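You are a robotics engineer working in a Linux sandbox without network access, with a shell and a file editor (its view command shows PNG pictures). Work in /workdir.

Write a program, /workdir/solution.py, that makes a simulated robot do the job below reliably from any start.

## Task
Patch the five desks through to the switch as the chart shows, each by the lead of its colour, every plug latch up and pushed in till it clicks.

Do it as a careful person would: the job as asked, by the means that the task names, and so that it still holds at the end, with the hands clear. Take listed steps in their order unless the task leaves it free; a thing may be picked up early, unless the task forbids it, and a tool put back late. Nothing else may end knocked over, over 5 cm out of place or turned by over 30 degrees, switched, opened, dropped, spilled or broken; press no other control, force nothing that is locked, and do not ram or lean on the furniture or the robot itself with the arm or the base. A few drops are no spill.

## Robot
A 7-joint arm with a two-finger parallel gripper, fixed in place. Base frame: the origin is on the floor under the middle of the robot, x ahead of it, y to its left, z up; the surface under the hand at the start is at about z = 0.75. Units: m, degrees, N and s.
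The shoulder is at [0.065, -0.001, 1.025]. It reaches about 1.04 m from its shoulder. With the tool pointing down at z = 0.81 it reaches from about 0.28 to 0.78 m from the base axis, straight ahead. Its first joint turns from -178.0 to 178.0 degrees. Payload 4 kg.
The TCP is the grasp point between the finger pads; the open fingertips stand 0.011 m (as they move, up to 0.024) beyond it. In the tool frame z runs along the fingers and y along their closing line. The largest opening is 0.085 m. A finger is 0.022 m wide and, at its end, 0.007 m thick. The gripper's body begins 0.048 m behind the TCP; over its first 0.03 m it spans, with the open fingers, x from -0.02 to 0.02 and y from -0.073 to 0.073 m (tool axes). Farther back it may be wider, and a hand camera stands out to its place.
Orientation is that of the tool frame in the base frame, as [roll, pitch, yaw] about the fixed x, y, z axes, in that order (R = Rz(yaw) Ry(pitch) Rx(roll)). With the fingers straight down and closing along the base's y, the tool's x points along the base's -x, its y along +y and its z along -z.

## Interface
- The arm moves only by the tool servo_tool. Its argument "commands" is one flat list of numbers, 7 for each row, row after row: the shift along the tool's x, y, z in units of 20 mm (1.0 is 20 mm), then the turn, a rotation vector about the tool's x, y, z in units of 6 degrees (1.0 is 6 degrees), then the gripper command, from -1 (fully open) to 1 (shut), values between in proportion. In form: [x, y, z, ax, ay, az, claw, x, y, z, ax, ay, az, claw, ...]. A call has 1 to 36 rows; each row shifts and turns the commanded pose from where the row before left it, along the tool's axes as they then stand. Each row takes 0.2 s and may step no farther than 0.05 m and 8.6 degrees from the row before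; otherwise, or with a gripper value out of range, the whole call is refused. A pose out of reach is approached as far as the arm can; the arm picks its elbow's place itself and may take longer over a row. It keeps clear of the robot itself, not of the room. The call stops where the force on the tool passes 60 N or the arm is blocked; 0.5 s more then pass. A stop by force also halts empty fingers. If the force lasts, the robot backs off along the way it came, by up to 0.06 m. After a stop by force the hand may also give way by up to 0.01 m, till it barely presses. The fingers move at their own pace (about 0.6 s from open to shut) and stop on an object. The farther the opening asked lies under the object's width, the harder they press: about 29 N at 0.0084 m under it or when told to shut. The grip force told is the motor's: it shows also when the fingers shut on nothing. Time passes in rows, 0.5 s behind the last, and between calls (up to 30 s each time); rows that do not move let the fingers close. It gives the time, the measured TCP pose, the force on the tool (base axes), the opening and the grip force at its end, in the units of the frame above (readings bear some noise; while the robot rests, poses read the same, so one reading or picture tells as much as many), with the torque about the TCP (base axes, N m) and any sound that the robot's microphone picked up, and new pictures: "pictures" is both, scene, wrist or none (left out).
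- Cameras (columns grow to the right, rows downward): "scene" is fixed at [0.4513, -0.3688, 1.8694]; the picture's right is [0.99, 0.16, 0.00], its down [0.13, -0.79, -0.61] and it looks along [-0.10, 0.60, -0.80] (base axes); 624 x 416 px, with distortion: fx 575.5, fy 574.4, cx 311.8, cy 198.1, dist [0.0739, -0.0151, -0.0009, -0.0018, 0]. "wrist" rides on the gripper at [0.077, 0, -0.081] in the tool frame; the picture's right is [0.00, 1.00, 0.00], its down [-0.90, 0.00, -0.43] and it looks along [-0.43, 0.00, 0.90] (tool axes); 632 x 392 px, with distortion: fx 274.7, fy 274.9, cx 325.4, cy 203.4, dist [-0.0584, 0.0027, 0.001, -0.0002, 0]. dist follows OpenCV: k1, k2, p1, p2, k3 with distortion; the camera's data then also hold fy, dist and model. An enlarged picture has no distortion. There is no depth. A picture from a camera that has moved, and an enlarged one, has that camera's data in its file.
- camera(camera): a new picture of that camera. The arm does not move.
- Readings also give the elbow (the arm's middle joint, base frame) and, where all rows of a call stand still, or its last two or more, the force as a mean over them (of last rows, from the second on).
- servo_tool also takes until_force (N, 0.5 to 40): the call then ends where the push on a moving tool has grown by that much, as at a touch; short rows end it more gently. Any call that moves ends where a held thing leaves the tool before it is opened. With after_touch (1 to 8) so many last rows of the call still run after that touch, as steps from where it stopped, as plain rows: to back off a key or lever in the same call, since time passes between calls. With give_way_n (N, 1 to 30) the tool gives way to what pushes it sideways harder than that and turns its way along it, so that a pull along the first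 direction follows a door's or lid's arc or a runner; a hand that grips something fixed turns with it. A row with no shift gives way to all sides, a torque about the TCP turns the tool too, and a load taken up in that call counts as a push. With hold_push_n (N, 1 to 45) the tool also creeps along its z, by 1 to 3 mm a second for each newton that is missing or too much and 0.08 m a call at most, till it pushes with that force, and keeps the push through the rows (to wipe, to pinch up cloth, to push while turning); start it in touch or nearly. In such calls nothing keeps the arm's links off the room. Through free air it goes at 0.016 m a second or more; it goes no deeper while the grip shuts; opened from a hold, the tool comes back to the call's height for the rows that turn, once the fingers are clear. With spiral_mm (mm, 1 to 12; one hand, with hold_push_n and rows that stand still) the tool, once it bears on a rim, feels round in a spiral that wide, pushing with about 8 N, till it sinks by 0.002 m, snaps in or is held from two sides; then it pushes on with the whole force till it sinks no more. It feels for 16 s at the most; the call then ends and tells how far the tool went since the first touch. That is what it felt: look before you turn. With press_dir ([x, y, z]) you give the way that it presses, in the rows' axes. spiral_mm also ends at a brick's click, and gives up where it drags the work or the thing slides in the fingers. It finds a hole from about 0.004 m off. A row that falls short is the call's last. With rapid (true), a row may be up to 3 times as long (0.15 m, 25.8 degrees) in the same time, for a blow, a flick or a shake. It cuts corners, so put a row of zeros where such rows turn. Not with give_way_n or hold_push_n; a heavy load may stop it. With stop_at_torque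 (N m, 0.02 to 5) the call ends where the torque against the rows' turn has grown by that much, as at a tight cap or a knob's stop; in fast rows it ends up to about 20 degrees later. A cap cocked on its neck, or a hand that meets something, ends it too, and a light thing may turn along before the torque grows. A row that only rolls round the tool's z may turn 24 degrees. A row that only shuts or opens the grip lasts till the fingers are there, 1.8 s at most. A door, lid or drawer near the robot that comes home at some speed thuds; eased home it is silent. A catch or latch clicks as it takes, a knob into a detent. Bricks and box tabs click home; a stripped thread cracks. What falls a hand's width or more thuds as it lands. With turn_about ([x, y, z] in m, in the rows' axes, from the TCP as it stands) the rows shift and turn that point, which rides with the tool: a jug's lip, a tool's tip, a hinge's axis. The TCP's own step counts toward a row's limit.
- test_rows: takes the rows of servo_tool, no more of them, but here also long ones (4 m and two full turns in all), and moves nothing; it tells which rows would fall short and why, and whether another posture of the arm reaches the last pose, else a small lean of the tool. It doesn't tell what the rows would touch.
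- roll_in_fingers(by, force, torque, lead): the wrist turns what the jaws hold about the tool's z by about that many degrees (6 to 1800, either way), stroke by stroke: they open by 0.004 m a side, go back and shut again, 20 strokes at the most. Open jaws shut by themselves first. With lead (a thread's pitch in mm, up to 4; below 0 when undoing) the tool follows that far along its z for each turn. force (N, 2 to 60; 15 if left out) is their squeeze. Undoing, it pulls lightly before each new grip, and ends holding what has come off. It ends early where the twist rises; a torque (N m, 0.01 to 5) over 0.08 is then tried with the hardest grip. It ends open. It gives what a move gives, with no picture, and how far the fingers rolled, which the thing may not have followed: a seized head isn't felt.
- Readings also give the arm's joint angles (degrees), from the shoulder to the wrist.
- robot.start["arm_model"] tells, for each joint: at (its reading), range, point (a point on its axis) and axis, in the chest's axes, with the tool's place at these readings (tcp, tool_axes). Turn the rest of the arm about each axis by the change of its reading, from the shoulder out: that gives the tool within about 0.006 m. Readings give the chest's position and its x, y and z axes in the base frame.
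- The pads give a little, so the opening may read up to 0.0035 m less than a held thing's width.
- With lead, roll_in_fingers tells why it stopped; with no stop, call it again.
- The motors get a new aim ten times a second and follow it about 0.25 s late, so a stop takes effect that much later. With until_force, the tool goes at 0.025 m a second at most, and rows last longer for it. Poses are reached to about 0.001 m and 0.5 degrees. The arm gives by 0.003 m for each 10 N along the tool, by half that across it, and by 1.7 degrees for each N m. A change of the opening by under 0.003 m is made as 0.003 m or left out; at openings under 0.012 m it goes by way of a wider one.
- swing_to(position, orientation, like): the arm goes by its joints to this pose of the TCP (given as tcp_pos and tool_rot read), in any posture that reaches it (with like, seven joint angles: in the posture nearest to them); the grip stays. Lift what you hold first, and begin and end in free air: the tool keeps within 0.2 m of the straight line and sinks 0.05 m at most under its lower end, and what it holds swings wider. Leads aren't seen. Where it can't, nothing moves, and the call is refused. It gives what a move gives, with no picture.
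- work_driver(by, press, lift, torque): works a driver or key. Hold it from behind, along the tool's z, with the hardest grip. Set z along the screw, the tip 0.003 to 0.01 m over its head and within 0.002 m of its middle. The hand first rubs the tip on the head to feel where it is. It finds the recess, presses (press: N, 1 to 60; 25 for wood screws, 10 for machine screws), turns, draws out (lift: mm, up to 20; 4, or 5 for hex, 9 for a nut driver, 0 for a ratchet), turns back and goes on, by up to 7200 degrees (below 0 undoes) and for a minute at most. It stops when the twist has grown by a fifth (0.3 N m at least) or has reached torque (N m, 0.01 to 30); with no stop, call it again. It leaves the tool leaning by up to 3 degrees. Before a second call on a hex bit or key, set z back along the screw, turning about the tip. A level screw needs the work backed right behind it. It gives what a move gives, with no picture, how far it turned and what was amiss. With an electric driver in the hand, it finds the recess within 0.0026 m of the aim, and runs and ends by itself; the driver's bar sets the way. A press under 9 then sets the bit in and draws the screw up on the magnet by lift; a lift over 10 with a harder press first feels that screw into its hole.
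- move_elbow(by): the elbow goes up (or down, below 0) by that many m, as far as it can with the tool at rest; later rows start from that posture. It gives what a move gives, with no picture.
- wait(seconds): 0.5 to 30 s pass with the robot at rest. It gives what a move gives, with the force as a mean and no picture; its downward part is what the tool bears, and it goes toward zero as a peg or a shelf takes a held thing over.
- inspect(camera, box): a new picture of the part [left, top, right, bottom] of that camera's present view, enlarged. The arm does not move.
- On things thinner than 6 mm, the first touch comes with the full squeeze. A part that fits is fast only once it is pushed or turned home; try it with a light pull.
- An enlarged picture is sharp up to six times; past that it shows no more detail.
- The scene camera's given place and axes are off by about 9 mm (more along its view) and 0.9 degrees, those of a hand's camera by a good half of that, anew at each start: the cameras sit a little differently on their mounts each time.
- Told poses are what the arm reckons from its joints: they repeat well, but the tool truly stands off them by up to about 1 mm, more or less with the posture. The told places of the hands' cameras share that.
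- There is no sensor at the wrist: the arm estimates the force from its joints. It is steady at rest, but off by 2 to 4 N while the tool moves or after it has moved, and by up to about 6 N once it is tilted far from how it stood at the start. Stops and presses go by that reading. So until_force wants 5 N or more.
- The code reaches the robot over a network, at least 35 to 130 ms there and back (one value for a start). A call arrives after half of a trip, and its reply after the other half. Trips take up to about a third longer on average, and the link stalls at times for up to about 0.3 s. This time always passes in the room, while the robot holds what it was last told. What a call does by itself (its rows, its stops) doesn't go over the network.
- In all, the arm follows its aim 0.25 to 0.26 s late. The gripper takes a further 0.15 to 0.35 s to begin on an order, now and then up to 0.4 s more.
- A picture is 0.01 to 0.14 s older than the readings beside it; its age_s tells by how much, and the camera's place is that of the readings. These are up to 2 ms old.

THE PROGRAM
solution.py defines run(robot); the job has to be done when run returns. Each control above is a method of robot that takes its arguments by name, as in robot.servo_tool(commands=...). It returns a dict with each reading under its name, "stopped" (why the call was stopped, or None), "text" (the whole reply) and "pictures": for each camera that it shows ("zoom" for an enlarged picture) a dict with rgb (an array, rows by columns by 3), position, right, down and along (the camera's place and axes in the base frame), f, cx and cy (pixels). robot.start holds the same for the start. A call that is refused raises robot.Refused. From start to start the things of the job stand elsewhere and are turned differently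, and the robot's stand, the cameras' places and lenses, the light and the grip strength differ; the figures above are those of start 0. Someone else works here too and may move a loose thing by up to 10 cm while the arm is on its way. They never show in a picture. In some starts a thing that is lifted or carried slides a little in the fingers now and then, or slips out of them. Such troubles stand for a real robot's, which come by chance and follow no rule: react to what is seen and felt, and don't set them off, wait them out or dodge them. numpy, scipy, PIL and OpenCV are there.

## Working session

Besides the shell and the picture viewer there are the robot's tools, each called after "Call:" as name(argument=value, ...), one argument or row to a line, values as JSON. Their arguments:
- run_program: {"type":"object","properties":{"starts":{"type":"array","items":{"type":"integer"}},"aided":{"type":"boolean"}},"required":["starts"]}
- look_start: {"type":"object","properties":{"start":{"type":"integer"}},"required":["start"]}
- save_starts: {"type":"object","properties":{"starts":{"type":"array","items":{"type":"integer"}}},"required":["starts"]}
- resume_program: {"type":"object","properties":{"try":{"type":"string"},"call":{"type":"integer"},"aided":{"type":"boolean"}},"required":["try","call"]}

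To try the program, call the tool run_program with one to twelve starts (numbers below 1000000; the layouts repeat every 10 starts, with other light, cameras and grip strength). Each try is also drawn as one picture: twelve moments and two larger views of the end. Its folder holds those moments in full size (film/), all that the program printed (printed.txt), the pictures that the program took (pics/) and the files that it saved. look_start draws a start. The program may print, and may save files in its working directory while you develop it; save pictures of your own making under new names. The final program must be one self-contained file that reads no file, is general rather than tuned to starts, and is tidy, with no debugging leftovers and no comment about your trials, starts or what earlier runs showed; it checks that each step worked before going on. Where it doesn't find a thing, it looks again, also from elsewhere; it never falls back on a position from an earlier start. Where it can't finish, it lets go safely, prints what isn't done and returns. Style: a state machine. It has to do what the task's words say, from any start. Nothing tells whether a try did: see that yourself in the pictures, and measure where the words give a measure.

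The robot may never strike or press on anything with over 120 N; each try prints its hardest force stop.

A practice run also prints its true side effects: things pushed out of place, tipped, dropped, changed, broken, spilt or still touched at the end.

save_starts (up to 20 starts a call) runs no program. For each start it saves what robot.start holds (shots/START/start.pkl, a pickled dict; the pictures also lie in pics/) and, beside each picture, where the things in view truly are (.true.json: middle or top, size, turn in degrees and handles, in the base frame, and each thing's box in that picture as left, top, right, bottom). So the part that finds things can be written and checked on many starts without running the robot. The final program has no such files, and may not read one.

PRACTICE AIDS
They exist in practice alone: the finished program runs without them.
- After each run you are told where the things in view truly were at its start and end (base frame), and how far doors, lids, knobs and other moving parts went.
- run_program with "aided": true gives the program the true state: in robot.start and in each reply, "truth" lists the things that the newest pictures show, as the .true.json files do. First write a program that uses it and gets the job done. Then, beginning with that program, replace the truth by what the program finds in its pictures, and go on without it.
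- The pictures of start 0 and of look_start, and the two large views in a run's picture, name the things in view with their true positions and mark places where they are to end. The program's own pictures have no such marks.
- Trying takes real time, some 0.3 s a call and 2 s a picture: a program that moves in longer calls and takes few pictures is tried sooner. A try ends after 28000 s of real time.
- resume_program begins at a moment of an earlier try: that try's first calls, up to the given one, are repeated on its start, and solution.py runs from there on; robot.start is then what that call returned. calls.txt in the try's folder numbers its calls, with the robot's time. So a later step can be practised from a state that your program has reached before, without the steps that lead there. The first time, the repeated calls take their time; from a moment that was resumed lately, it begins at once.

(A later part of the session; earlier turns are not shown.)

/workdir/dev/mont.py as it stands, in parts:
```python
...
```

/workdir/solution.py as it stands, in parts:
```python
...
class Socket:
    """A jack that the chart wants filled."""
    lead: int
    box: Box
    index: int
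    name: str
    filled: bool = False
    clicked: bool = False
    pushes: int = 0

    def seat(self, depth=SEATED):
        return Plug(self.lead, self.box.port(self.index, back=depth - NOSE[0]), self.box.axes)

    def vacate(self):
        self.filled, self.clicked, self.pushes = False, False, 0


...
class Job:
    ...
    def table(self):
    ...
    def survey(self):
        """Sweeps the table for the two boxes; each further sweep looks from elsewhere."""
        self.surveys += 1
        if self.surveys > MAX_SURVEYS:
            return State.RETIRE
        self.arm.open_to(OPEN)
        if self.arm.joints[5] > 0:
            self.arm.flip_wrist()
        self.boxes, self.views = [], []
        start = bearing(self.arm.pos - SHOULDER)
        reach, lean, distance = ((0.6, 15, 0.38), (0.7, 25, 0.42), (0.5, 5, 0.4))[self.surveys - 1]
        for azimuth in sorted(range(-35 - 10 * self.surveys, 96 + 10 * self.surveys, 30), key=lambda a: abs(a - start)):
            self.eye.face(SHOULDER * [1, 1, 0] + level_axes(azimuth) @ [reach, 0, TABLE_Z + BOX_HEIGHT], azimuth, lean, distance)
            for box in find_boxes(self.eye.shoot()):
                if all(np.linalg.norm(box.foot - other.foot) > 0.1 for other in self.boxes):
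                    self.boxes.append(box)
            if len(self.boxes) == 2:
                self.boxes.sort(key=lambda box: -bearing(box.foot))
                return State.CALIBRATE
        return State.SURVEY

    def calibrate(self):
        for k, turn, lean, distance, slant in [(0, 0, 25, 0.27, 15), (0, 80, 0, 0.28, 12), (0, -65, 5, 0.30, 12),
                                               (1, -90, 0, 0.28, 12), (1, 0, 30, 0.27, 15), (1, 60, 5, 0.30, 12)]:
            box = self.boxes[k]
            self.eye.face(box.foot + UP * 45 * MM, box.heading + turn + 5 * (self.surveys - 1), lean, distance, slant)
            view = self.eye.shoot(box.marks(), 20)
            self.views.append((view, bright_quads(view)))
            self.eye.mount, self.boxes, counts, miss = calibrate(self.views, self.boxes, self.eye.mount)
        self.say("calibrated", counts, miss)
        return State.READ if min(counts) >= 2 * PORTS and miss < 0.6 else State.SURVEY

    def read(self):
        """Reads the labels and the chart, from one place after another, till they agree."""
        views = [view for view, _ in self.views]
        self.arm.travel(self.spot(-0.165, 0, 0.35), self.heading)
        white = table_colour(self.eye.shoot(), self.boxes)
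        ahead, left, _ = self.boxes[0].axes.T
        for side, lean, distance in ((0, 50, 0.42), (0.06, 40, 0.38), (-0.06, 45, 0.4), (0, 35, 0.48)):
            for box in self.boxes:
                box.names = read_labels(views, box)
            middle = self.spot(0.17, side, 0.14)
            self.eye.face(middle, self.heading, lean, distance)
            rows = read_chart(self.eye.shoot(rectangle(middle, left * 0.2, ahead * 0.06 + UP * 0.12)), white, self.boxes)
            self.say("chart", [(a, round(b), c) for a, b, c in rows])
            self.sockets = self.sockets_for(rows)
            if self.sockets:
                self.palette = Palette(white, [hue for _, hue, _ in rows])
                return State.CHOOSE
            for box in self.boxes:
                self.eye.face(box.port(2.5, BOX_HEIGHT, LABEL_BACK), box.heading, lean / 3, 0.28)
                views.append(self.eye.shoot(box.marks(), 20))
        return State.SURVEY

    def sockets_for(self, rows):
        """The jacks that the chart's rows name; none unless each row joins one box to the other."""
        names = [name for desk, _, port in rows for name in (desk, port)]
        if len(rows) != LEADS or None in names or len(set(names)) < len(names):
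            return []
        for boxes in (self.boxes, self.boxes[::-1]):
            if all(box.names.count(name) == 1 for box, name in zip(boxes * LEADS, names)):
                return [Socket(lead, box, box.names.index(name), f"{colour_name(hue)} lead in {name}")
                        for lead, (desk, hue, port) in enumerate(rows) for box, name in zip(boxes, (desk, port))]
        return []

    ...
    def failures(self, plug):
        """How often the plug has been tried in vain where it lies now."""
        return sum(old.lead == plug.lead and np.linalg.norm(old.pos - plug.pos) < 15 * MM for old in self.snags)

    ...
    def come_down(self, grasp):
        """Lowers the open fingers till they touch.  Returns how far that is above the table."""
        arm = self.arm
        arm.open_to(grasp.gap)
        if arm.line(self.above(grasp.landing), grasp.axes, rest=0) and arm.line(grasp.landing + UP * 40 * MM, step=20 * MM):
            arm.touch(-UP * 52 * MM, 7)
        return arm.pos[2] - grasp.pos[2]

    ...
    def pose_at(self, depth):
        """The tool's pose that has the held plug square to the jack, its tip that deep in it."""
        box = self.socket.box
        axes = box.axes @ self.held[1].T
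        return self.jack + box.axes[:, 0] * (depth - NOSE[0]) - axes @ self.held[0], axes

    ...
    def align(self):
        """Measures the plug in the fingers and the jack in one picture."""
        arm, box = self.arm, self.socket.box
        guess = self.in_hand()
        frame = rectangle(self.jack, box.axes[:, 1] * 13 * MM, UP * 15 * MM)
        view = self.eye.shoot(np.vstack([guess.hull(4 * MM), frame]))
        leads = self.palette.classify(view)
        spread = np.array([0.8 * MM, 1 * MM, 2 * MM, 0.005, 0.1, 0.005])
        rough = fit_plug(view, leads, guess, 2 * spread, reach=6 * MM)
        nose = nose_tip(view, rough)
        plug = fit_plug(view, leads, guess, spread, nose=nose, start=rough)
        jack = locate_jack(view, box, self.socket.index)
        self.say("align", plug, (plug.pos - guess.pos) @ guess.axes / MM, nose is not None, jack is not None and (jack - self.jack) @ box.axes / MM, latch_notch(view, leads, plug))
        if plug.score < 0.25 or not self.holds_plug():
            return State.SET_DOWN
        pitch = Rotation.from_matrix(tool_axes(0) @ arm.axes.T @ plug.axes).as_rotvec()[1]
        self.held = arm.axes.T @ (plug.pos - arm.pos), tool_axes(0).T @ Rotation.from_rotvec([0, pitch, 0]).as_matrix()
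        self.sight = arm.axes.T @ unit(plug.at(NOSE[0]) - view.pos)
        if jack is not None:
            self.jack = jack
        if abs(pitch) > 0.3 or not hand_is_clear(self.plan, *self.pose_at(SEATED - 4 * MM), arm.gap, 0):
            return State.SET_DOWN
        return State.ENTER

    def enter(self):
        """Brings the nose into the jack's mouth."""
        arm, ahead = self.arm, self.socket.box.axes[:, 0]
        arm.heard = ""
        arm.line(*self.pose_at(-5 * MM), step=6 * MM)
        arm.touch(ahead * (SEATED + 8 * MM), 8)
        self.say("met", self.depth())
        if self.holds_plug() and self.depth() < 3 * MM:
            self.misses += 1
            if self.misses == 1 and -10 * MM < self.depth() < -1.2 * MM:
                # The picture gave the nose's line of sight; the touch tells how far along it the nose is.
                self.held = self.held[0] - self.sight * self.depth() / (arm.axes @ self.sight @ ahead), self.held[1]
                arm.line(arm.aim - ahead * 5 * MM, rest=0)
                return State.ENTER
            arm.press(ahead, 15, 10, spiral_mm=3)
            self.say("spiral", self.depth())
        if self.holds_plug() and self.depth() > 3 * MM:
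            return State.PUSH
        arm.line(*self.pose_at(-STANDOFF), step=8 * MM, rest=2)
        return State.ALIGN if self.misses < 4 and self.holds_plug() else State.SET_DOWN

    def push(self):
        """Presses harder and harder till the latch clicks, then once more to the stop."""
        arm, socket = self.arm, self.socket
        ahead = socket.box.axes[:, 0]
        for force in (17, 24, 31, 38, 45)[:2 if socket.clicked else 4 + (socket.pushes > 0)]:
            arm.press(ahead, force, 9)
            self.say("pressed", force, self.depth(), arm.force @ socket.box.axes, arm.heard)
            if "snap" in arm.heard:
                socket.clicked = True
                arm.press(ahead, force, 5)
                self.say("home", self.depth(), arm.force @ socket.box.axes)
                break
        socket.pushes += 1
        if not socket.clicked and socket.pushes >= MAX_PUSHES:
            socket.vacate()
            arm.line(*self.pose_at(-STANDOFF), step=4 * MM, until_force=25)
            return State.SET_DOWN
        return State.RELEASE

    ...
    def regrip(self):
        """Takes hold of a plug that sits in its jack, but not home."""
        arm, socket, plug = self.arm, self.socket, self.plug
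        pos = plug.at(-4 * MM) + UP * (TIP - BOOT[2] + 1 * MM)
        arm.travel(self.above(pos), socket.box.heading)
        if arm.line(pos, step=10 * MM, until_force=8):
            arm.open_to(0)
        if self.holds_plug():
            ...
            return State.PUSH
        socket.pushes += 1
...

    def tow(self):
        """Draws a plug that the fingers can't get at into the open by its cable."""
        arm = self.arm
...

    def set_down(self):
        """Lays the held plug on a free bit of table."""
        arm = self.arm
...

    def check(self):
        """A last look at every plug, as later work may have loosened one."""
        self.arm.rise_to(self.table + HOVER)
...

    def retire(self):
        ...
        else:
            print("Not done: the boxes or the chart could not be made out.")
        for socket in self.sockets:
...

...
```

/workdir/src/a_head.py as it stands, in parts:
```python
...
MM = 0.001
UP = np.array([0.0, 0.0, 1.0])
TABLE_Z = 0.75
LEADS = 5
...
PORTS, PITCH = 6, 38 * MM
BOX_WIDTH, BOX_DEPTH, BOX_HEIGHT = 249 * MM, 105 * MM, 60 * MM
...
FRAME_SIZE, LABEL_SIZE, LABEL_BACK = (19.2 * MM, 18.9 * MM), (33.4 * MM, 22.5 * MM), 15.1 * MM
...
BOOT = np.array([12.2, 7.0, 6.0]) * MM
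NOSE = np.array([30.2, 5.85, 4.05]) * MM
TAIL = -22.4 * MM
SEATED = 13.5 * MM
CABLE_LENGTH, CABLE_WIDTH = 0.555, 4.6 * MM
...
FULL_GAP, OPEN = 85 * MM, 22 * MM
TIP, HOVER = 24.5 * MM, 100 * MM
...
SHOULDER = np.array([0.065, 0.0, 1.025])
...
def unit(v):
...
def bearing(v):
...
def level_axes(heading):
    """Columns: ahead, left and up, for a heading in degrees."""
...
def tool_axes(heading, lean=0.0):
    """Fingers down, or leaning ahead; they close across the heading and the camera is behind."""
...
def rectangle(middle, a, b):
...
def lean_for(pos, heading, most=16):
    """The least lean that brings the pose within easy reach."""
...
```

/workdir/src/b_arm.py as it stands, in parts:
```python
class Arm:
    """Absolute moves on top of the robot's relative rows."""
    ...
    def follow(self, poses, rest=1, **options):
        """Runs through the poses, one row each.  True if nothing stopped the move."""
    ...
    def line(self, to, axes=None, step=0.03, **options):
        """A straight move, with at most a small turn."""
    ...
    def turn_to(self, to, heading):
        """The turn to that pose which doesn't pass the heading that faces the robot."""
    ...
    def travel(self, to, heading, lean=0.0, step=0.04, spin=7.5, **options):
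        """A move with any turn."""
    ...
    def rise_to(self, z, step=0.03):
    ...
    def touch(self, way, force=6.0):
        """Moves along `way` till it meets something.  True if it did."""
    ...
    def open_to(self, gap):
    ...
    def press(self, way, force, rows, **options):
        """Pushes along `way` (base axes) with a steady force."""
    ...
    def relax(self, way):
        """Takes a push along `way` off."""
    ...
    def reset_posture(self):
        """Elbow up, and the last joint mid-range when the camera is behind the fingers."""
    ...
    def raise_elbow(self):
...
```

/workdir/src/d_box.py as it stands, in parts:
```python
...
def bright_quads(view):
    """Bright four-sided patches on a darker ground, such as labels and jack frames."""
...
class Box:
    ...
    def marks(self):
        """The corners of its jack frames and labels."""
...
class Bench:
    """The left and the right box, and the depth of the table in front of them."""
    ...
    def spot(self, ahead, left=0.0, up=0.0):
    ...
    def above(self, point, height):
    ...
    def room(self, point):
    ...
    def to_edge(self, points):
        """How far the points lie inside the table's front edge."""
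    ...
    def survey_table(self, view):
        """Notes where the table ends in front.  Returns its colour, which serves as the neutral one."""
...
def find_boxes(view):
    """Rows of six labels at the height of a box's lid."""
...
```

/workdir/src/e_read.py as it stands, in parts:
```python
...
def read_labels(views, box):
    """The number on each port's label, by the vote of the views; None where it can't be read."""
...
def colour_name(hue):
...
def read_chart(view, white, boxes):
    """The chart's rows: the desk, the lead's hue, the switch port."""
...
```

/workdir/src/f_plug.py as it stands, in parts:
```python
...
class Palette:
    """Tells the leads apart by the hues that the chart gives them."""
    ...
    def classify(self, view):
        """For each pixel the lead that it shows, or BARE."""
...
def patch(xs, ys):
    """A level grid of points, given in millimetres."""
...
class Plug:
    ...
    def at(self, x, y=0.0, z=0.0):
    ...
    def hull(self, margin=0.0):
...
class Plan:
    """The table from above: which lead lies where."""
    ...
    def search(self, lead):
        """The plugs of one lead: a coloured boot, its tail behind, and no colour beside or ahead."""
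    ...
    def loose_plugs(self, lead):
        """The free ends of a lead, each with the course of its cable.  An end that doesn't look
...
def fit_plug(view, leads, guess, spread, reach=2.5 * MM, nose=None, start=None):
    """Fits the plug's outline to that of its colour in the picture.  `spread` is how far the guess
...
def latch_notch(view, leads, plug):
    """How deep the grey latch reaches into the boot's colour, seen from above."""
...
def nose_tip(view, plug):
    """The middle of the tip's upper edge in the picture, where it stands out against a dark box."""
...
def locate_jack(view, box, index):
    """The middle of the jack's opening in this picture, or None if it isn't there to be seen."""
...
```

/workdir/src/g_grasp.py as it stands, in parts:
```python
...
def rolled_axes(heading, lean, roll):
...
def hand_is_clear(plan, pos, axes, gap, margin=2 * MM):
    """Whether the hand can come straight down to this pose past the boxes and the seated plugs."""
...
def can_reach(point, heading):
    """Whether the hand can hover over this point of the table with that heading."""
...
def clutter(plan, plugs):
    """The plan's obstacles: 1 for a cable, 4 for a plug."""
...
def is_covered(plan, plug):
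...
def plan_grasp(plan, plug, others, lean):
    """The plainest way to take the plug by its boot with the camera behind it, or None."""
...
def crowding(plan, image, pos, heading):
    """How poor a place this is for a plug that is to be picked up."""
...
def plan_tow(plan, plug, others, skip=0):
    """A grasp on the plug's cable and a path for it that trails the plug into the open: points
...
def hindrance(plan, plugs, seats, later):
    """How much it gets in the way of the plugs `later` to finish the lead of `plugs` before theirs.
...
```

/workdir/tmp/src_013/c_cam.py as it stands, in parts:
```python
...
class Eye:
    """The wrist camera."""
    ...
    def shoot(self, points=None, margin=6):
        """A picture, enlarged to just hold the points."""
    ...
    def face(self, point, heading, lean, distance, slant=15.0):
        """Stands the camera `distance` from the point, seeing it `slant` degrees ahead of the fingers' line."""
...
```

```bash
cd /workdir && cat > src/h_job.py <<'E'
class State(Enum):
    SURVEY = auto()
    CALIBRATE = auto()
    READ = auto()
    CHOOSE = auto()
    INSPECT = auto()
    GRIP = auto()
    CARRY = auto()
    ALIGN = auto()
    ENTER = auto()
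    PUSH = auto()
    RELEASE = auto()
    TOW = auto()
    REGRIP = auto()
    SET_DOWN = auto()
    TURN_OVER = auto()
    CHECK = auto()
    RETIRE = auto()
    DONE = auto()


@dataclass(eq=False)
class Socket:
    """A jack that the chart wants filled."""
    lead: int
    box: Box
    index: int
    name: str
    filled: bool = False
    clicked: bool = False
    pushes: int = 0

    def seat(self):
        return Plug(self.lead, self.box.port(self.index, back=SEATED - NOSE[0]), self.box.axes)

    @property
    def lean(self):
        """How the hand has to lean to push a plug in here."""
        return lean_for(self.box.port(self.index, 50 * MM), self.box.heading)

    def vacate(self):
        self.filled, self.clicked, self.pushes = False, False, 0


STANDOFF = 19 * MM
MAX_SURVEYS, MAX_ROUNDS, MAX_PUSHES = 3, 32, 3


class Job:
    def __init__(self, robot):
        self.robot = robot
        self.arm = Arm(robot)
        self.eye = Eye(robot, self.arm)
        self.boxes, self.views, self.sockets, self.snags = [], [], [], []
        self.surveys, self.rounds, self.searches = 0, 0, 0
        self.turns = Counter()

    def run(self):
        state = State.SURVEY
        while state is not State.DONE:
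            state = self.step(state)

    def step(self, state):
        return getattr(self, state.name.lower())()

    # Finding the boxes and reading the chart.

    def survey(self):
        """Sweeps the table for the two boxes; each further sweep looks from elsewhere."""
        self.surveys += 1
        if self.surveys > MAX_SURVEYS:
            return State.RETIRE
        self.arm.open_to(OPEN)
        if self.arm.joints[5] > 0 or self.surveys > 1:
            self.arm.reset_posture()
        self.boxes, self.views = [], []
        start = bearing(self.arm.pos - SHOULDER)
        reach, lean, distance = ((0.6, 15, 0.38), (0.7, 25, 0.42), (0.5, 5, 0.4))[self.surveys - 1]
        for azimuth in sorted(range(-35 - 10 * self.surveys, 96 + 10 * self.surveys, 30), key=lambda a: abs(a - start)):
            self.eye.face(SHOULDER * [1, 1, 0] + level_axes(azimuth) @ [reach, 0, TABLE_Z + BOX_HEIGHT], azimuth, lean, distance)
            for box in find_boxes(self.eye.shoot()):
                if all(np.linalg.norm(box.foot - other.foot) > 0.1 for other in self.boxes):
                    self.boxes.append(box)
            if len(self.boxes) == 2:
                self.boxes.sort(key=lambda box: -bearing(box.foot))
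                return State.CALIBRATE
        return State.SURVEY

    def calibrate(self):
        for k, turn, lean, distance, slant in [(0, 0, 25, 0.27, 15), (0, 80, 0, 0.28, 12), (0, -65, 5, 0.30, 12),
                                               (1, -90, 0, 0.28, 12), (1, 0, 30, 0.27, 15), (1, 60, 5, 0.30, 12)]:
            box = self.boxes[k]
            self.eye.face(box.foot + UP * 45 * MM, box.heading + turn + 5 * (self.surveys - 1), lean, distance, slant)
            view = self.eye.shoot(box.marks(), 20)
            self.views.append((view, bright_quads(view)))
            self.eye.mount, self.boxes, counts, miss = calibrate(self.views, self.boxes, self.eye.mount)
        self.say("calibrated", counts, miss)
        return State.READ if min(counts) >= 2 * PORTS and miss < 0.6 else State.SURVEY

    def read(self):
        """Reads the labels and the chart, from one place after another, till they agree."""
        bench = self.bench = Bench(self.boxes)
        views = [view for view, _ in self.views]
        self.stand_back()
        white = bench.survey_table(self.eye.shoot())
        ahead, left, _ = bench.axes.T
        for side, sight, distance in ((0, 65, 0.42), (0.06, 55, 0.38), (-0.06, 60, 0.4), (0, 50, 0.48)):
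            for box in self.boxes:
                box.names = read_labels(views, box)
            middle = bench.spot(0.17, side, 0.14)
            self.eye.face(middle, bench.heading, sight - 33, distance, 33)
            rows = read_chart(self.eye.shoot(rectangle(middle, left * 0.2, ahead * 0.06 + UP * 0.12)), white, self.boxes)
            self.say("chart", bench.depth, [(a, round(b), c) for a, b, c in rows])
            self.sockets = self.sockets_for(rows)
            if self.sockets:
                self.palette = Palette(white, [hue for _, hue, _ in rows])
                return State.CHOOSE
            for box in self.boxes:
                self.eye.face(box.port(2.5, BOX_HEIGHT, LABEL_BACK), box.heading, sight - 45, 0.28)
                views.append(self.eye.shoot(box.marks(), 20))
        return State.SURVEY

    def sockets_for(self, rows):
        """The jacks that the chart's rows name; none unless each row joins one box to the other."""
        names = [name for desk, _, port in rows for name in (desk, port)]
        if len(rows) != LEADS or None in names or len(set(names)) < len(names):
            return []
        for boxes in (self.boxes, self.boxes[::-1]):
            if all(box.names.count(name) == 1 for box, name in zip(boxes * LEADS, names)):
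                return [Socket(lead, box, box.names.index(name), f"{colour_name(hue)} lead in {name}")
                        for lead, (desk, hue, port) in enumerate(rows) for box, name in zip(boxes, (desk, port))]
        return []

    # Choosing a plug.

    def stand_back(self, side=0.0):
        """Takes the hand high above the table, from where the camera sees all of it."""
        arm, bench = self.arm, self.bench
        pose = bench.spot(-0.165, side, 0.35), bench.heading, -6
        arm.rise_to(bench.table + 0.13)
        if not arm.travel(*pose) or abs(arm.joints[2]) > 120:
            arm.reset_posture()
            arm.travel(*pose)
        if abs(arm.joints[2]) > 70:
            arm.raise_elbow()

    def seated(self):
        return [socket.seat() for socket in self.sockets if socket.filled]

    def overview(self):
        bench, side = self.bench, (0, 0.15, -0.15)[self.searches % 3]
        self.stand_back(side)
        ahead, left, _ = bench.axes.T
        views = [self.eye.shoot(rectangle(bench.spot(-0.15, side + half), left * 0.14, ahead * 0.16)) for half in (0.12, -0.12)]
        views.append(self.eye.shoot())
        return Plan(views, self.palette, bench, self.seated(), bench.spot(-0.15, side), bench.axes, (0.24, 0.55), MM)

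    def failures(self, plug):
        """How often the plug has been tried in vain where it lies now."""
        return sum(old.lead == plug.lead and np.linalg.norm(old.pos - plug.pos) < 15 * MM for old in self.snags)

    def snag(self, state):
        self.snags.append(self.plug)
        return state

    def next_lead(self, loose):
        """The first of the order in which the leads get least in each other's way."""
        def cost(first, later):
            begun = any(socket.filled for socket in self.sockets if socket.lead == later)
            stuck = min(map(self.failures, loose[first])) // 4
            seats = [socket.seat() for socket in self.sockets if socket.lead == first]
            return hindrance(self.plan, loose[first], seats, loose[later]) + 5 * begun + 6 * stuck

        costs = {pair: cost(*pair) for pair in permutations(loose, 2)}
        nearest_first = sorted(loose, key=lambda lead: min(self.bench.room(plug.pos) for plug in loose[lead]))
        order = min(permutations(nearest_first), key=lambda leads: sum(costs[pair] for pair in combinations(leads, 2)))
        self.say("order", order, {k: v for k, v in costs.items() if v >= 10})
        return order[0]

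    def choose(self):
        self.rounds += 1
        empty = [socket for socket in self.sockets if not socket.filled]
        if not empty or self.rounds > MAX_ROUNDS:
            return State.CHECK
        self.plan = self.overview()
        loose = {lead: self.plan.loose_plugs(lead) for lead in {socket.lead for socket in empty}}
        self.searches = 0 if all(loose.values()) else self.searches + 1
        loose = {lead: plugs for lead, plugs in loose.items() if plugs}
        if not loose:
            return State.CHOOSE
        lead = self.next_lead(loose)
        plugs, sockets = loose[lead], sorted((s for s in empty if s.lead == lead), key=lambda s: -bearing(s.box.foot))
        # The left plug of a pair goes to the left box, so that the lead isn't crossed; the jack
        # that is nearer to the cable comes first, as that leaves the other plug where it lies.
        across = sum(plug.axes[:, 1] for plug in plugs)
        pairs = zip(sorted(plugs, key=lambda p: -p.pos @ across), sockets) if len(plugs) == 2 else product(plugs, sockets)
        self.plug, self.socket = min(pairs, key=lambda pair: (
            self.failures(pair[0]) // 2, np.linalg.norm(pair[0].cable.mean(0) - pair[1].seat().pos)))
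        self.others = [plug for plugs in loose.values() for plug in plugs if plug is not self.plug]
        in_reach = can_reach(self.plug.pos, self.plug.heading) and self.bench.to_edge(self.plug.pos) > 0
        return State.INSPECT if in_reach and self.failures(self.plug) % 2 == 0 else State.TOW

    def look_down(self, point, heading):
        """Stands the camera above the point and a little behind it."""
        lean = lean_for(self.bench.above(point + level_axes(heading)[:, 0] * 45 * MM, HOVER + 15 * MM), heading)
        self.eye.face(point, heading, lean, (self.bench.table + 0.196 - point[2]) / math.cos(math.radians(10 + lean)), 10)

    def inspect(self):
        """A close look, and the choice of a grasp."""
        plug = self.plug
        self.look_down(plug.pos, plug.heading)
        view = self.eye.shoot(rectangle(plug.at(-15 * MM), plug.axes[:, 0] * 50 * MM, plug.axes[:, 1] * 50 * MM))
        near = Plan([view], self.palette, self.bench, self.seated(), plug.pos, plug.axes, (80 * MM, 60 * MM), 0.5 * MM)
        doubt, likeness = (10 * MM, 0.9) if plug.score else (25 * MM, 0.7)
        found = [p for p in near.search(plug.lead)
                 if np.linalg.norm(p.pos - plug.pos) < doubt and p.axes[:, 0] @ plug.axes[:, 0] > likeness]
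        if not found:
            return self.snag(State.CHOOSE if plug.score else State.TOW)
        leads = self.palette.classify(view)
        self.plug = fit_plug(view, leads, found[0], np.array([3 * MM, 3 * MM, 1 * MM, 0.02, 0.03, 0.1]))
        self.plug.cable = plug.cable
        self.grasp = plan_grasp(near, self.plug, self.others, self.socket.lean)
        self.covered = is_covered(near, self.plug)
        self.latch_up = latch_notch(view, leads, self.plug) > 1.2 * MM
        self.say("near", self.plug, "notch", latch_notch(view, leads, self.plug), "covered", self.covered, self.grasp)
        return State.GRIP if self.grasp and self.plug.score > 0.3 else self.snag(State.TOW)

    # Picking it up.

    def come_down(self, grasp):
        """Lowers the open fingers till they touch.  Returns how far that is above the table."""
        arm = self.arm
        arm.open_to(grasp.gap)
        if (arm.line(self.bench.above(grasp.landing, HOVER), grasp.axes, rest=0)
                and arm.line(grasp.landing + UP * 40 * MM, step=20 * MM)):
            arm.touch(-UP * 52 * MM, 7)
        return arm.pos[2] - grasp.pos[2]

    def grip(self):
        arm, plug, grasp = self.arm, self.plug, self.grasp
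        height = self.come_down(grasp)
        self.say("touched", height)
        if abs(height) > 6.5 * MM:
            return self.snag(State.CHOOSE)
        arm.line(grasp.pos + UP * (height + 0.8 * MM), step=6 * MM, until_force=10)
        arm.open_to(0)
        if arm.gap > 2 * BOOT[1] + 2 * MM and height < 3 * MM:
            # A cable lies beside the boot: grip above it.
            arm.open_to(grasp.gap)
            arm.line(arm.aim + UP * 4.7 * MM)
            arm.open_to(0)
        self.say("shut", arm.gap, (arm.pos - grasp.pos) @ plug.axes)
        on_its_side = abs(arm.gap - 2 * BOOT[2]) < 0.8 * MM
        if abs(arm.gap - 2 * BOOT[1]) > 1.2 * MM and not on_its_side:
            arm.open_to(grasp.gap)
            return self.snag(State.CHOOSE)
        local = arm.axes.T @ (self.bench.above(plug.pos, BOOT[2] + abs(arm.axes[2, 1]) * 5 * MM) - arm.pos)
        self.held = local * [1, 0, 1], tool_axes(0, self.socket.lean).T
        if self.covered or grasp.run_up:
            back = arm.aim - plug.axes[:, 0] * 45 * MM + UP * 6 * MM
            if hand_is_clear(self.plan, back, arm.aim_axes, arm.gap):
                arm.line(back, step=10 * MM, rest=0)
        return State.TURN_OVER if on_its_side else State.CARRY

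    def in_hand(self):
        return Plug(self.plug.lead, self.arm.pos + self.arm.axes @ self.held[0], self.arm.axes @ self.held[1])

    def holds_plug(self):
        return abs(self.arm.gap - 2 * BOOT[1]) < 3 * MM

    def pose_at(self, depth):
        """The tool's pose that has the held plug square to the jack, its tip that deep in it."""
        box = self.socket.box
        axes = box.axes @ self.held[1].T
        return self.jack + box.axes[:, 0] * (depth - NOSE[0]) - axes @ self.held[0], axes

    def depth(self):
        return (self.in_hand().at(NOSE[0]) - self.jack) @ self.socket.box.axes[:, 0]

    def arch_from(self, anchor):
        """Points and headings that lift a half-patched lead off the table and lay it down from above."""
        arm, box = self.arm, self.socket.box
        ahead, left, _ = box.axes.T
        span = (self.jack - anchor) @ left
        side, lifted = np.sign(span), self.bench.above(arm.aim, 0.25) - anchor
        last = anchor + left * (span + side * 0.07) - ahead * 0.09 + UP * 0.09
        turn = arm.turn_to(last, box.heading + side * 45)
        return [(anchor + lifted * min(1, 0.85 * CABLE_LENGTH / np.linalg.norm(lifted)), arm.heading),
                (anchor + left * side * 0.1 - ahead * 0.15 + UP * 0.38, arm.heading + turn / 2), (last, arm.heading + turn)]

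    def carry(self):
        arm, socket = self.arm, self.socket
        self.jack, self.misses = socket.box.port(socket.index), 0
        pos, axes = self.pose_at(-STANDOFF)
        stops = [(self.bench.above(arm.aim, HOVER), arm.heading)]
        for twin in self.seated():
            if twin.lead == socket.lead:
                stops += self.arch_from(twin.at(TAIL))
        for to, heading in stops + [(self.bench.above(pos, HOVER), socket.box.heading)]:
            arm.travel(to, heading, socket.lean, step=0.02, spin=6, until_force=15)
            if arm.stopped:
                return self.snag(State.SET_DOWN)
        if arm.line(pos, axes, step=0.015, rest=2):
            self.say("carried", arm.force @ socket.box.axes, arm.gap)
            return State.ALIGN
        return self.snag(State.SET_DOWN)

    # Plugging it in.

    def align(self):
        """Measures the plug in the fingers and the jack in one picture."""
        arm, box = self.arm, self.socket.box
        guess = self.in_hand()
        frame = rectangle(self.jack, box.axes[:, 1] * 13 * MM, UP * 15 * MM)
        view = self.eye.shoot(np.vstack([guess.hull(4 * MM), frame]))
        leads = self.palette.classify(view)
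        spread = np.array([0.8 * MM, 1 * MM, 2 * MM, 0.005, 0.1, 0.005])
        rough = fit_plug(view, leads, guess, 2 * spread, reach=6 * MM)
        nose = nose_tip(view, rough)
        plug = fit_plug(view, leads, guess, spread, nose=nose, start=rough)
        jack = locate_jack(view, box, self.socket.index)
        self.say("align", plug, (plug.pos - guess.pos) @ guess.axes / MM, nose is not None, jack is not None and (jack - self.jack) @ box.axes / MM, latch_notch(view, leads, plug))
        if plug.score < 0.25 or not self.holds_plug():
            return State.SET_DOWN
        if not self.latch_up and abs(latch_notch(view, leads, plug)) < 0.3 * MM:
            return State.TURN_OVER
        pitch = Rotation.from_matrix(tool_axes(0) @ arm.axes.T @ plug.axes).as_rotvec(degrees=True)[1]
        self.held = arm.axes.T @ (plug.pos - arm.pos), tool_axes(0, pitch).T
        self.sight = arm.axes.T @ unit(plug.at(NOSE[0]) - view.pos)
        if jack is not None:
            self.jack = jack
        if abs(pitch - self.socket.lean) > 17 or not hand_is_clear(self.plan, *self.pose_at(SEATED - 4 * MM), arm.gap, 0):
            return State.SET_DOWN
        return State.ENTER

    def enter(self):
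        """Brings the nose into the jack's mouth."""
        arm, ahead = self.arm, self.socket.box.axes[:, 0]
        arm.heard = ""
        arm.line(*self.pose_at(-5 * MM), step=6 * MM)
        arm.touch(ahead * (SEATED + 8 * MM), 8)
        met = self.depth()
        self.say("met", met)
        if self.holds_plug() and met < 3 * MM:
            self.misses += 1
            if self.misses == 1 and -10 * MM < met < -1.2 * MM:
                # The picture gave the nose's line of sight; the touch tells how far along it the nose is.
                self.held = self.held[0] - self.sight * met / (arm.axes @ self.sight @ ahead), self.held[1]
                arm.line(arm.aim - ahead * 5 * MM, rest=0)
                return State.ENTER
            arm.press(ahead, 15, 10, spiral_mm=3)
            self.say("spiral", self.depth())
            if self.depth() > 3 * MM:
                self.square_up()
        if self.holds_plug() and self.depth() > 2.5 * MM:
            return State.PUSH
        arm.line(*self.pose_at(-STANDOFF), step=8 * MM, rest=2)
        return State.ALIGN if self.misses < 4 and self.holds_plug() else State.SET_DOWN

    def square_up(self):
        """Feeling for the mouth leaves the plug askew: turns it square about its nose."""
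        depth = self.depth()
        self.jack = self.in_hand().at(NOSE[0]) - self.socket.box.axes[:, 0] * depth
        self.arm.line(*self.pose_at(depth - 0.5 * MM))

    def push(self):
        """Presses harder and harder till the latch clicks, then once more to the stop."""
        arm, socket = self.arm, self.socket
        ahead = socket.box.axes[:, 0]
        for force in (17, 24, 31, 38, 45)[:2 if socket.clicked else 4 + (socket.pushes > 0)]:
            arm.press(ahead, force, 9)
            self.say("pressed", force, self.depth(), arm.force @ socket.box.axes, arm.heard)
            if "snap" in arm.heard:
                arm.press(ahead, force, 5)
                break
        arm.relax(ahead)
        self.say("home", self.depth(), arm.force @ socket.box.axes)
        socket.pushes += 1
        if not socket.clicked and "snap" not in arm.heard and socket.pushes >= MAX_PUSHES:
            if arm.line(*self.pose_at(-STANDOFF), step=4 * MM, until_force=20):
                socket.vacate()
                return State.SET_DOWN
        return State.RELEASE

    def release(self):
        arm, socket = self.arm, self.socket
        arm.open_to(OPEN)
        arm.line(arm.aim - socket.box.axes[:, 0] * 3 * MM + UP * 5 * MM, rest=0)
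        arm.line(self.bench.above(arm.aim, HOVER), tool_axes(socket.box.heading, socket.lean), rest=0)
        socket.clicked |= "snap" in arm.heard
        return State.REGRIP if self.judge(socket) else State.CHOOSE

    def judge(self, socket):
        """Looks at the jack, up to three times, and notes whether it is done.  True if its plug
        wants another push."""
        seat = socket.seat()
        for side, turn in ((0, 0), (25 * MM, 15), (-25 * MM, -15)):
            self.look_down(seat.at(0, side), socket.box.heading + turn)
            view = self.eye.shoot(seat.hull(12 * MM))
            leads = self.palette.classify(view)
            plug = fit_plug(view, leads, seat, np.array([6 * MM, 1.5 * MM, 0.3 * MM, 0.02, 0.03, 0.05]), reach=5 * MM)
            self.say("seat", plug, (plug.pos - seat.pos) @ seat.axes / MM, latch_notch(view, leads, plug))
            if plug.score > 0.35:
                break
        else:
            socket.vacate()
            return False
        self.socket, self.plug = socket, plug
        short = (seat.pos - plug.pos) @ seat.axes[:, 0]
        if short > 3 * MM:
            socket.clicked = False
        if socket.clicked:
            socket.filled = short < 1.5 * MM or socket.pushes > 1
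        else:
            socket.filled = short < 0.8 * MM and socket.pushes > 1 and latch_notch(view, leads, plug) > 0.6 * MM
        return not socket.filled

    def regrip(self):
        """Takes hold of a plug that sits in its jack, but not home."""
        arm, socket, plug = self.arm, self.socket, self.plug
        pos = plug.at(-5 * MM, 0, -4 * MM) - tool_axes(socket.box.heading, socket.lean)[:, 2] * TIP
        arm.heard = ""
        arm.travel(self.bench.above(pos, HOVER), socket.box.heading, socket.lean)
        if arm.line(pos, step=10 * MM, until_force=8):
            arm.open_to(0)
        if self.holds_plug():
            self.held = arm.axes.T @ (plug.pos - arm.pos), tool_axes(0, socket.lean).T
            self.jack = socket.box.port(socket.index)
            return State.PUSH
        socket.pushes += 1
        if socket.pushes <= MAX_PUSHES:
            return State.RELEASE
        arm.open_to(OPEN)
        return State.CHOOSE

    # Getting at plugs that lie badly.

    def tow(self):
        """Draws a plug that the fingers can't get at into the open by its cable."""
        arm = self.arm
        tow = plan_tow(self.plan, self.plug, self.others, skip=self.failures(self.plug) // 2 * 3)
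        self.say("tow", tow and ((tow[0].pos - self.bench.middle) @ self.bench.axes / MM, len(tow[1]), (tow[1][-1][0] - self.bench.middle) @ self.bench.axes / MM, round(tow[1][-1][1] - tow[0].heading)))
        if tow is None:
            return self.snag(State.CHOOSE)
        grasp, path = tow
        arm.rise_to(self.bench.table + HOVER)
        arm.travel(self.bench.above(grasp.pos, HOVER), grasp.heading)
        height = self.come_down(grasp)
        if abs(height) < 5.5 * MM:
            arm.line(arm.aim + UP * 0.6 * MM, rest=0)
            arm.open_to(0)
            self.say("touched", height, "shut", arm.gap)
            lift = UP * 18 * MM
            if 0.4 < arm.gap / CABLE_WIDTH < 1.7 and arm.line(grasp.pos + lift, grasp.axes, step=10 * MM, rest=0):
                arm.follow([(pos + lift, tool_axes(heading)) for pos, heading in path], until_force=9)
                arm.touch(-1.3 * lift)
            arm.open_to(grasp.gap)
        return self.snag(State.CHOOSE)

    def free_place(self, headings, least_room=0.0):
        """The nearest clear bit of table for the held plug, and a heading for it."""
        bench = self.bench
        image = np.where(self.plan.leads == self.plug.lead, 0, clutter(self.plan, self.others))
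        here = bench.above(self.arm.aim, BOOT[2])
        places = here + patch(range(-196, 57, 14), range(-126, 127, 14)) @ bench.axes.T
        twins = [twin.pos for twin in self.plan.seated if twin.lead == self.plug.lead]
        return min(product(places, headings), key=lambda p: (
            crowding(self.plan, image, *p) + np.linalg.norm(p[0] - here) / 0.12 + 20 * (bench.room(p[0]) < least_room)
            + 20 * any(np.linalg.norm(p[0] - twin) > 0.8 * CABLE_LENGTH for twin in twins)))

    def lay_down(self, pos, heading, roll=0.0):
        arm, height = self.arm, HOVER - 10 * MM
        arm.rise_to(self.bench.table + height)
        arm.travel(self.bench.above(pos, height), heading, arm.lean, step=0.02, spin=6, until_force=15)
        axes = rolled_axes(arm.heading, arm.lean, roll)
        arm.line(arm.aim + (arm.aim_axes - axes) @ self.held[0], axes)
        arm.touch(-UP * (arm.aim[2] - self.bench.table))

    def set_down(self):
        """Lays the held plug on a free bit of table."""
        if self.arm.gap > 3 * MM:
            self.lay_down(*self.free_place(self.arm.heading + np.array([0, -30, 30])))
        self.arm.open_to(OPEN)
        return State.CHOOSE

    def turn_over(self):
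        """Lays the held plug down on an edge, so that it tips onto its next side."""
        arm, lead = self.arm, self.plug.lead
        roll = 60 * (-1) ** (self.turns[lead] // 3)
        self.turns[lead] += 1
        self.lay_down(*self.free_place(self.bench.heading + np.array([0, -20, 20]), 0.13), roll)
        arm.open_to(OPEN + 6 * MM)
        arm.line(arm.aim - arm.aim_axes[:, 2] * 30 * MM, step=6 * MM)
        arm.rise_to(self.bench.table + HOVER)
        arm.line(arm.aim, rolled_axes(arm.heading, 0, 0))
        return State.CHOOSE

    # Finishing.

    def check(self):
        """A last look at every plug, as later work may have loosened one."""
        self.arm.rise_to(self.bench.table + HOVER)
        for socket in sorted(self.sockets, key=lambda s: bearing(s.seat().pos)):
            if socket.filled and self.judge(socket) and self.rounds <= MAX_ROUNDS:
                return State.REGRIP
        done = all(socket.filled for socket in self.sockets)
        return State.RETIRE if done or self.rounds > MAX_ROUNDS else State.CHOOSE

    def retire(self):
        if self.sockets:
            self.stand_back()
        else:
            print("Not done: the boxes or the chart could not be made out.")
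        for socket in self.sockets:
            if not socket.filled:
                print("Not done:", socket.name)
        return State.DONE

    def say(self, *what):
        pass


def run(robot):
    Job(robot).run()
E
python3 - <<'E'
exec(open('/workdir/dev/lib.py').read())
# conventions
for lean in (0,10):
    A=tool_axes(30,lean);P=level_axes(30)
    print(Rotation.from_matrix(tool_axes(0)@A.T@P).as_rotvec(degrees=True), np.abs(tool_axes(0,lean).T-A.T@P).max())
R=rolled_axes(30,0,60);print(bearing(R[:,1])-90,R[:,2])
R=rolled_axes(30,12,60);print(bearing(R[:,1])-90,R[:,2])
E
```

```text
[-0.  0.  0.] 7.437084071668725e-18
[-0. 10. -0.] 1.1102230246251565e-16
29.999999999999986 [-0.43  0.75 -0.5 ]
30.000000000000014 [-0.24  0.84 -0.49]
```

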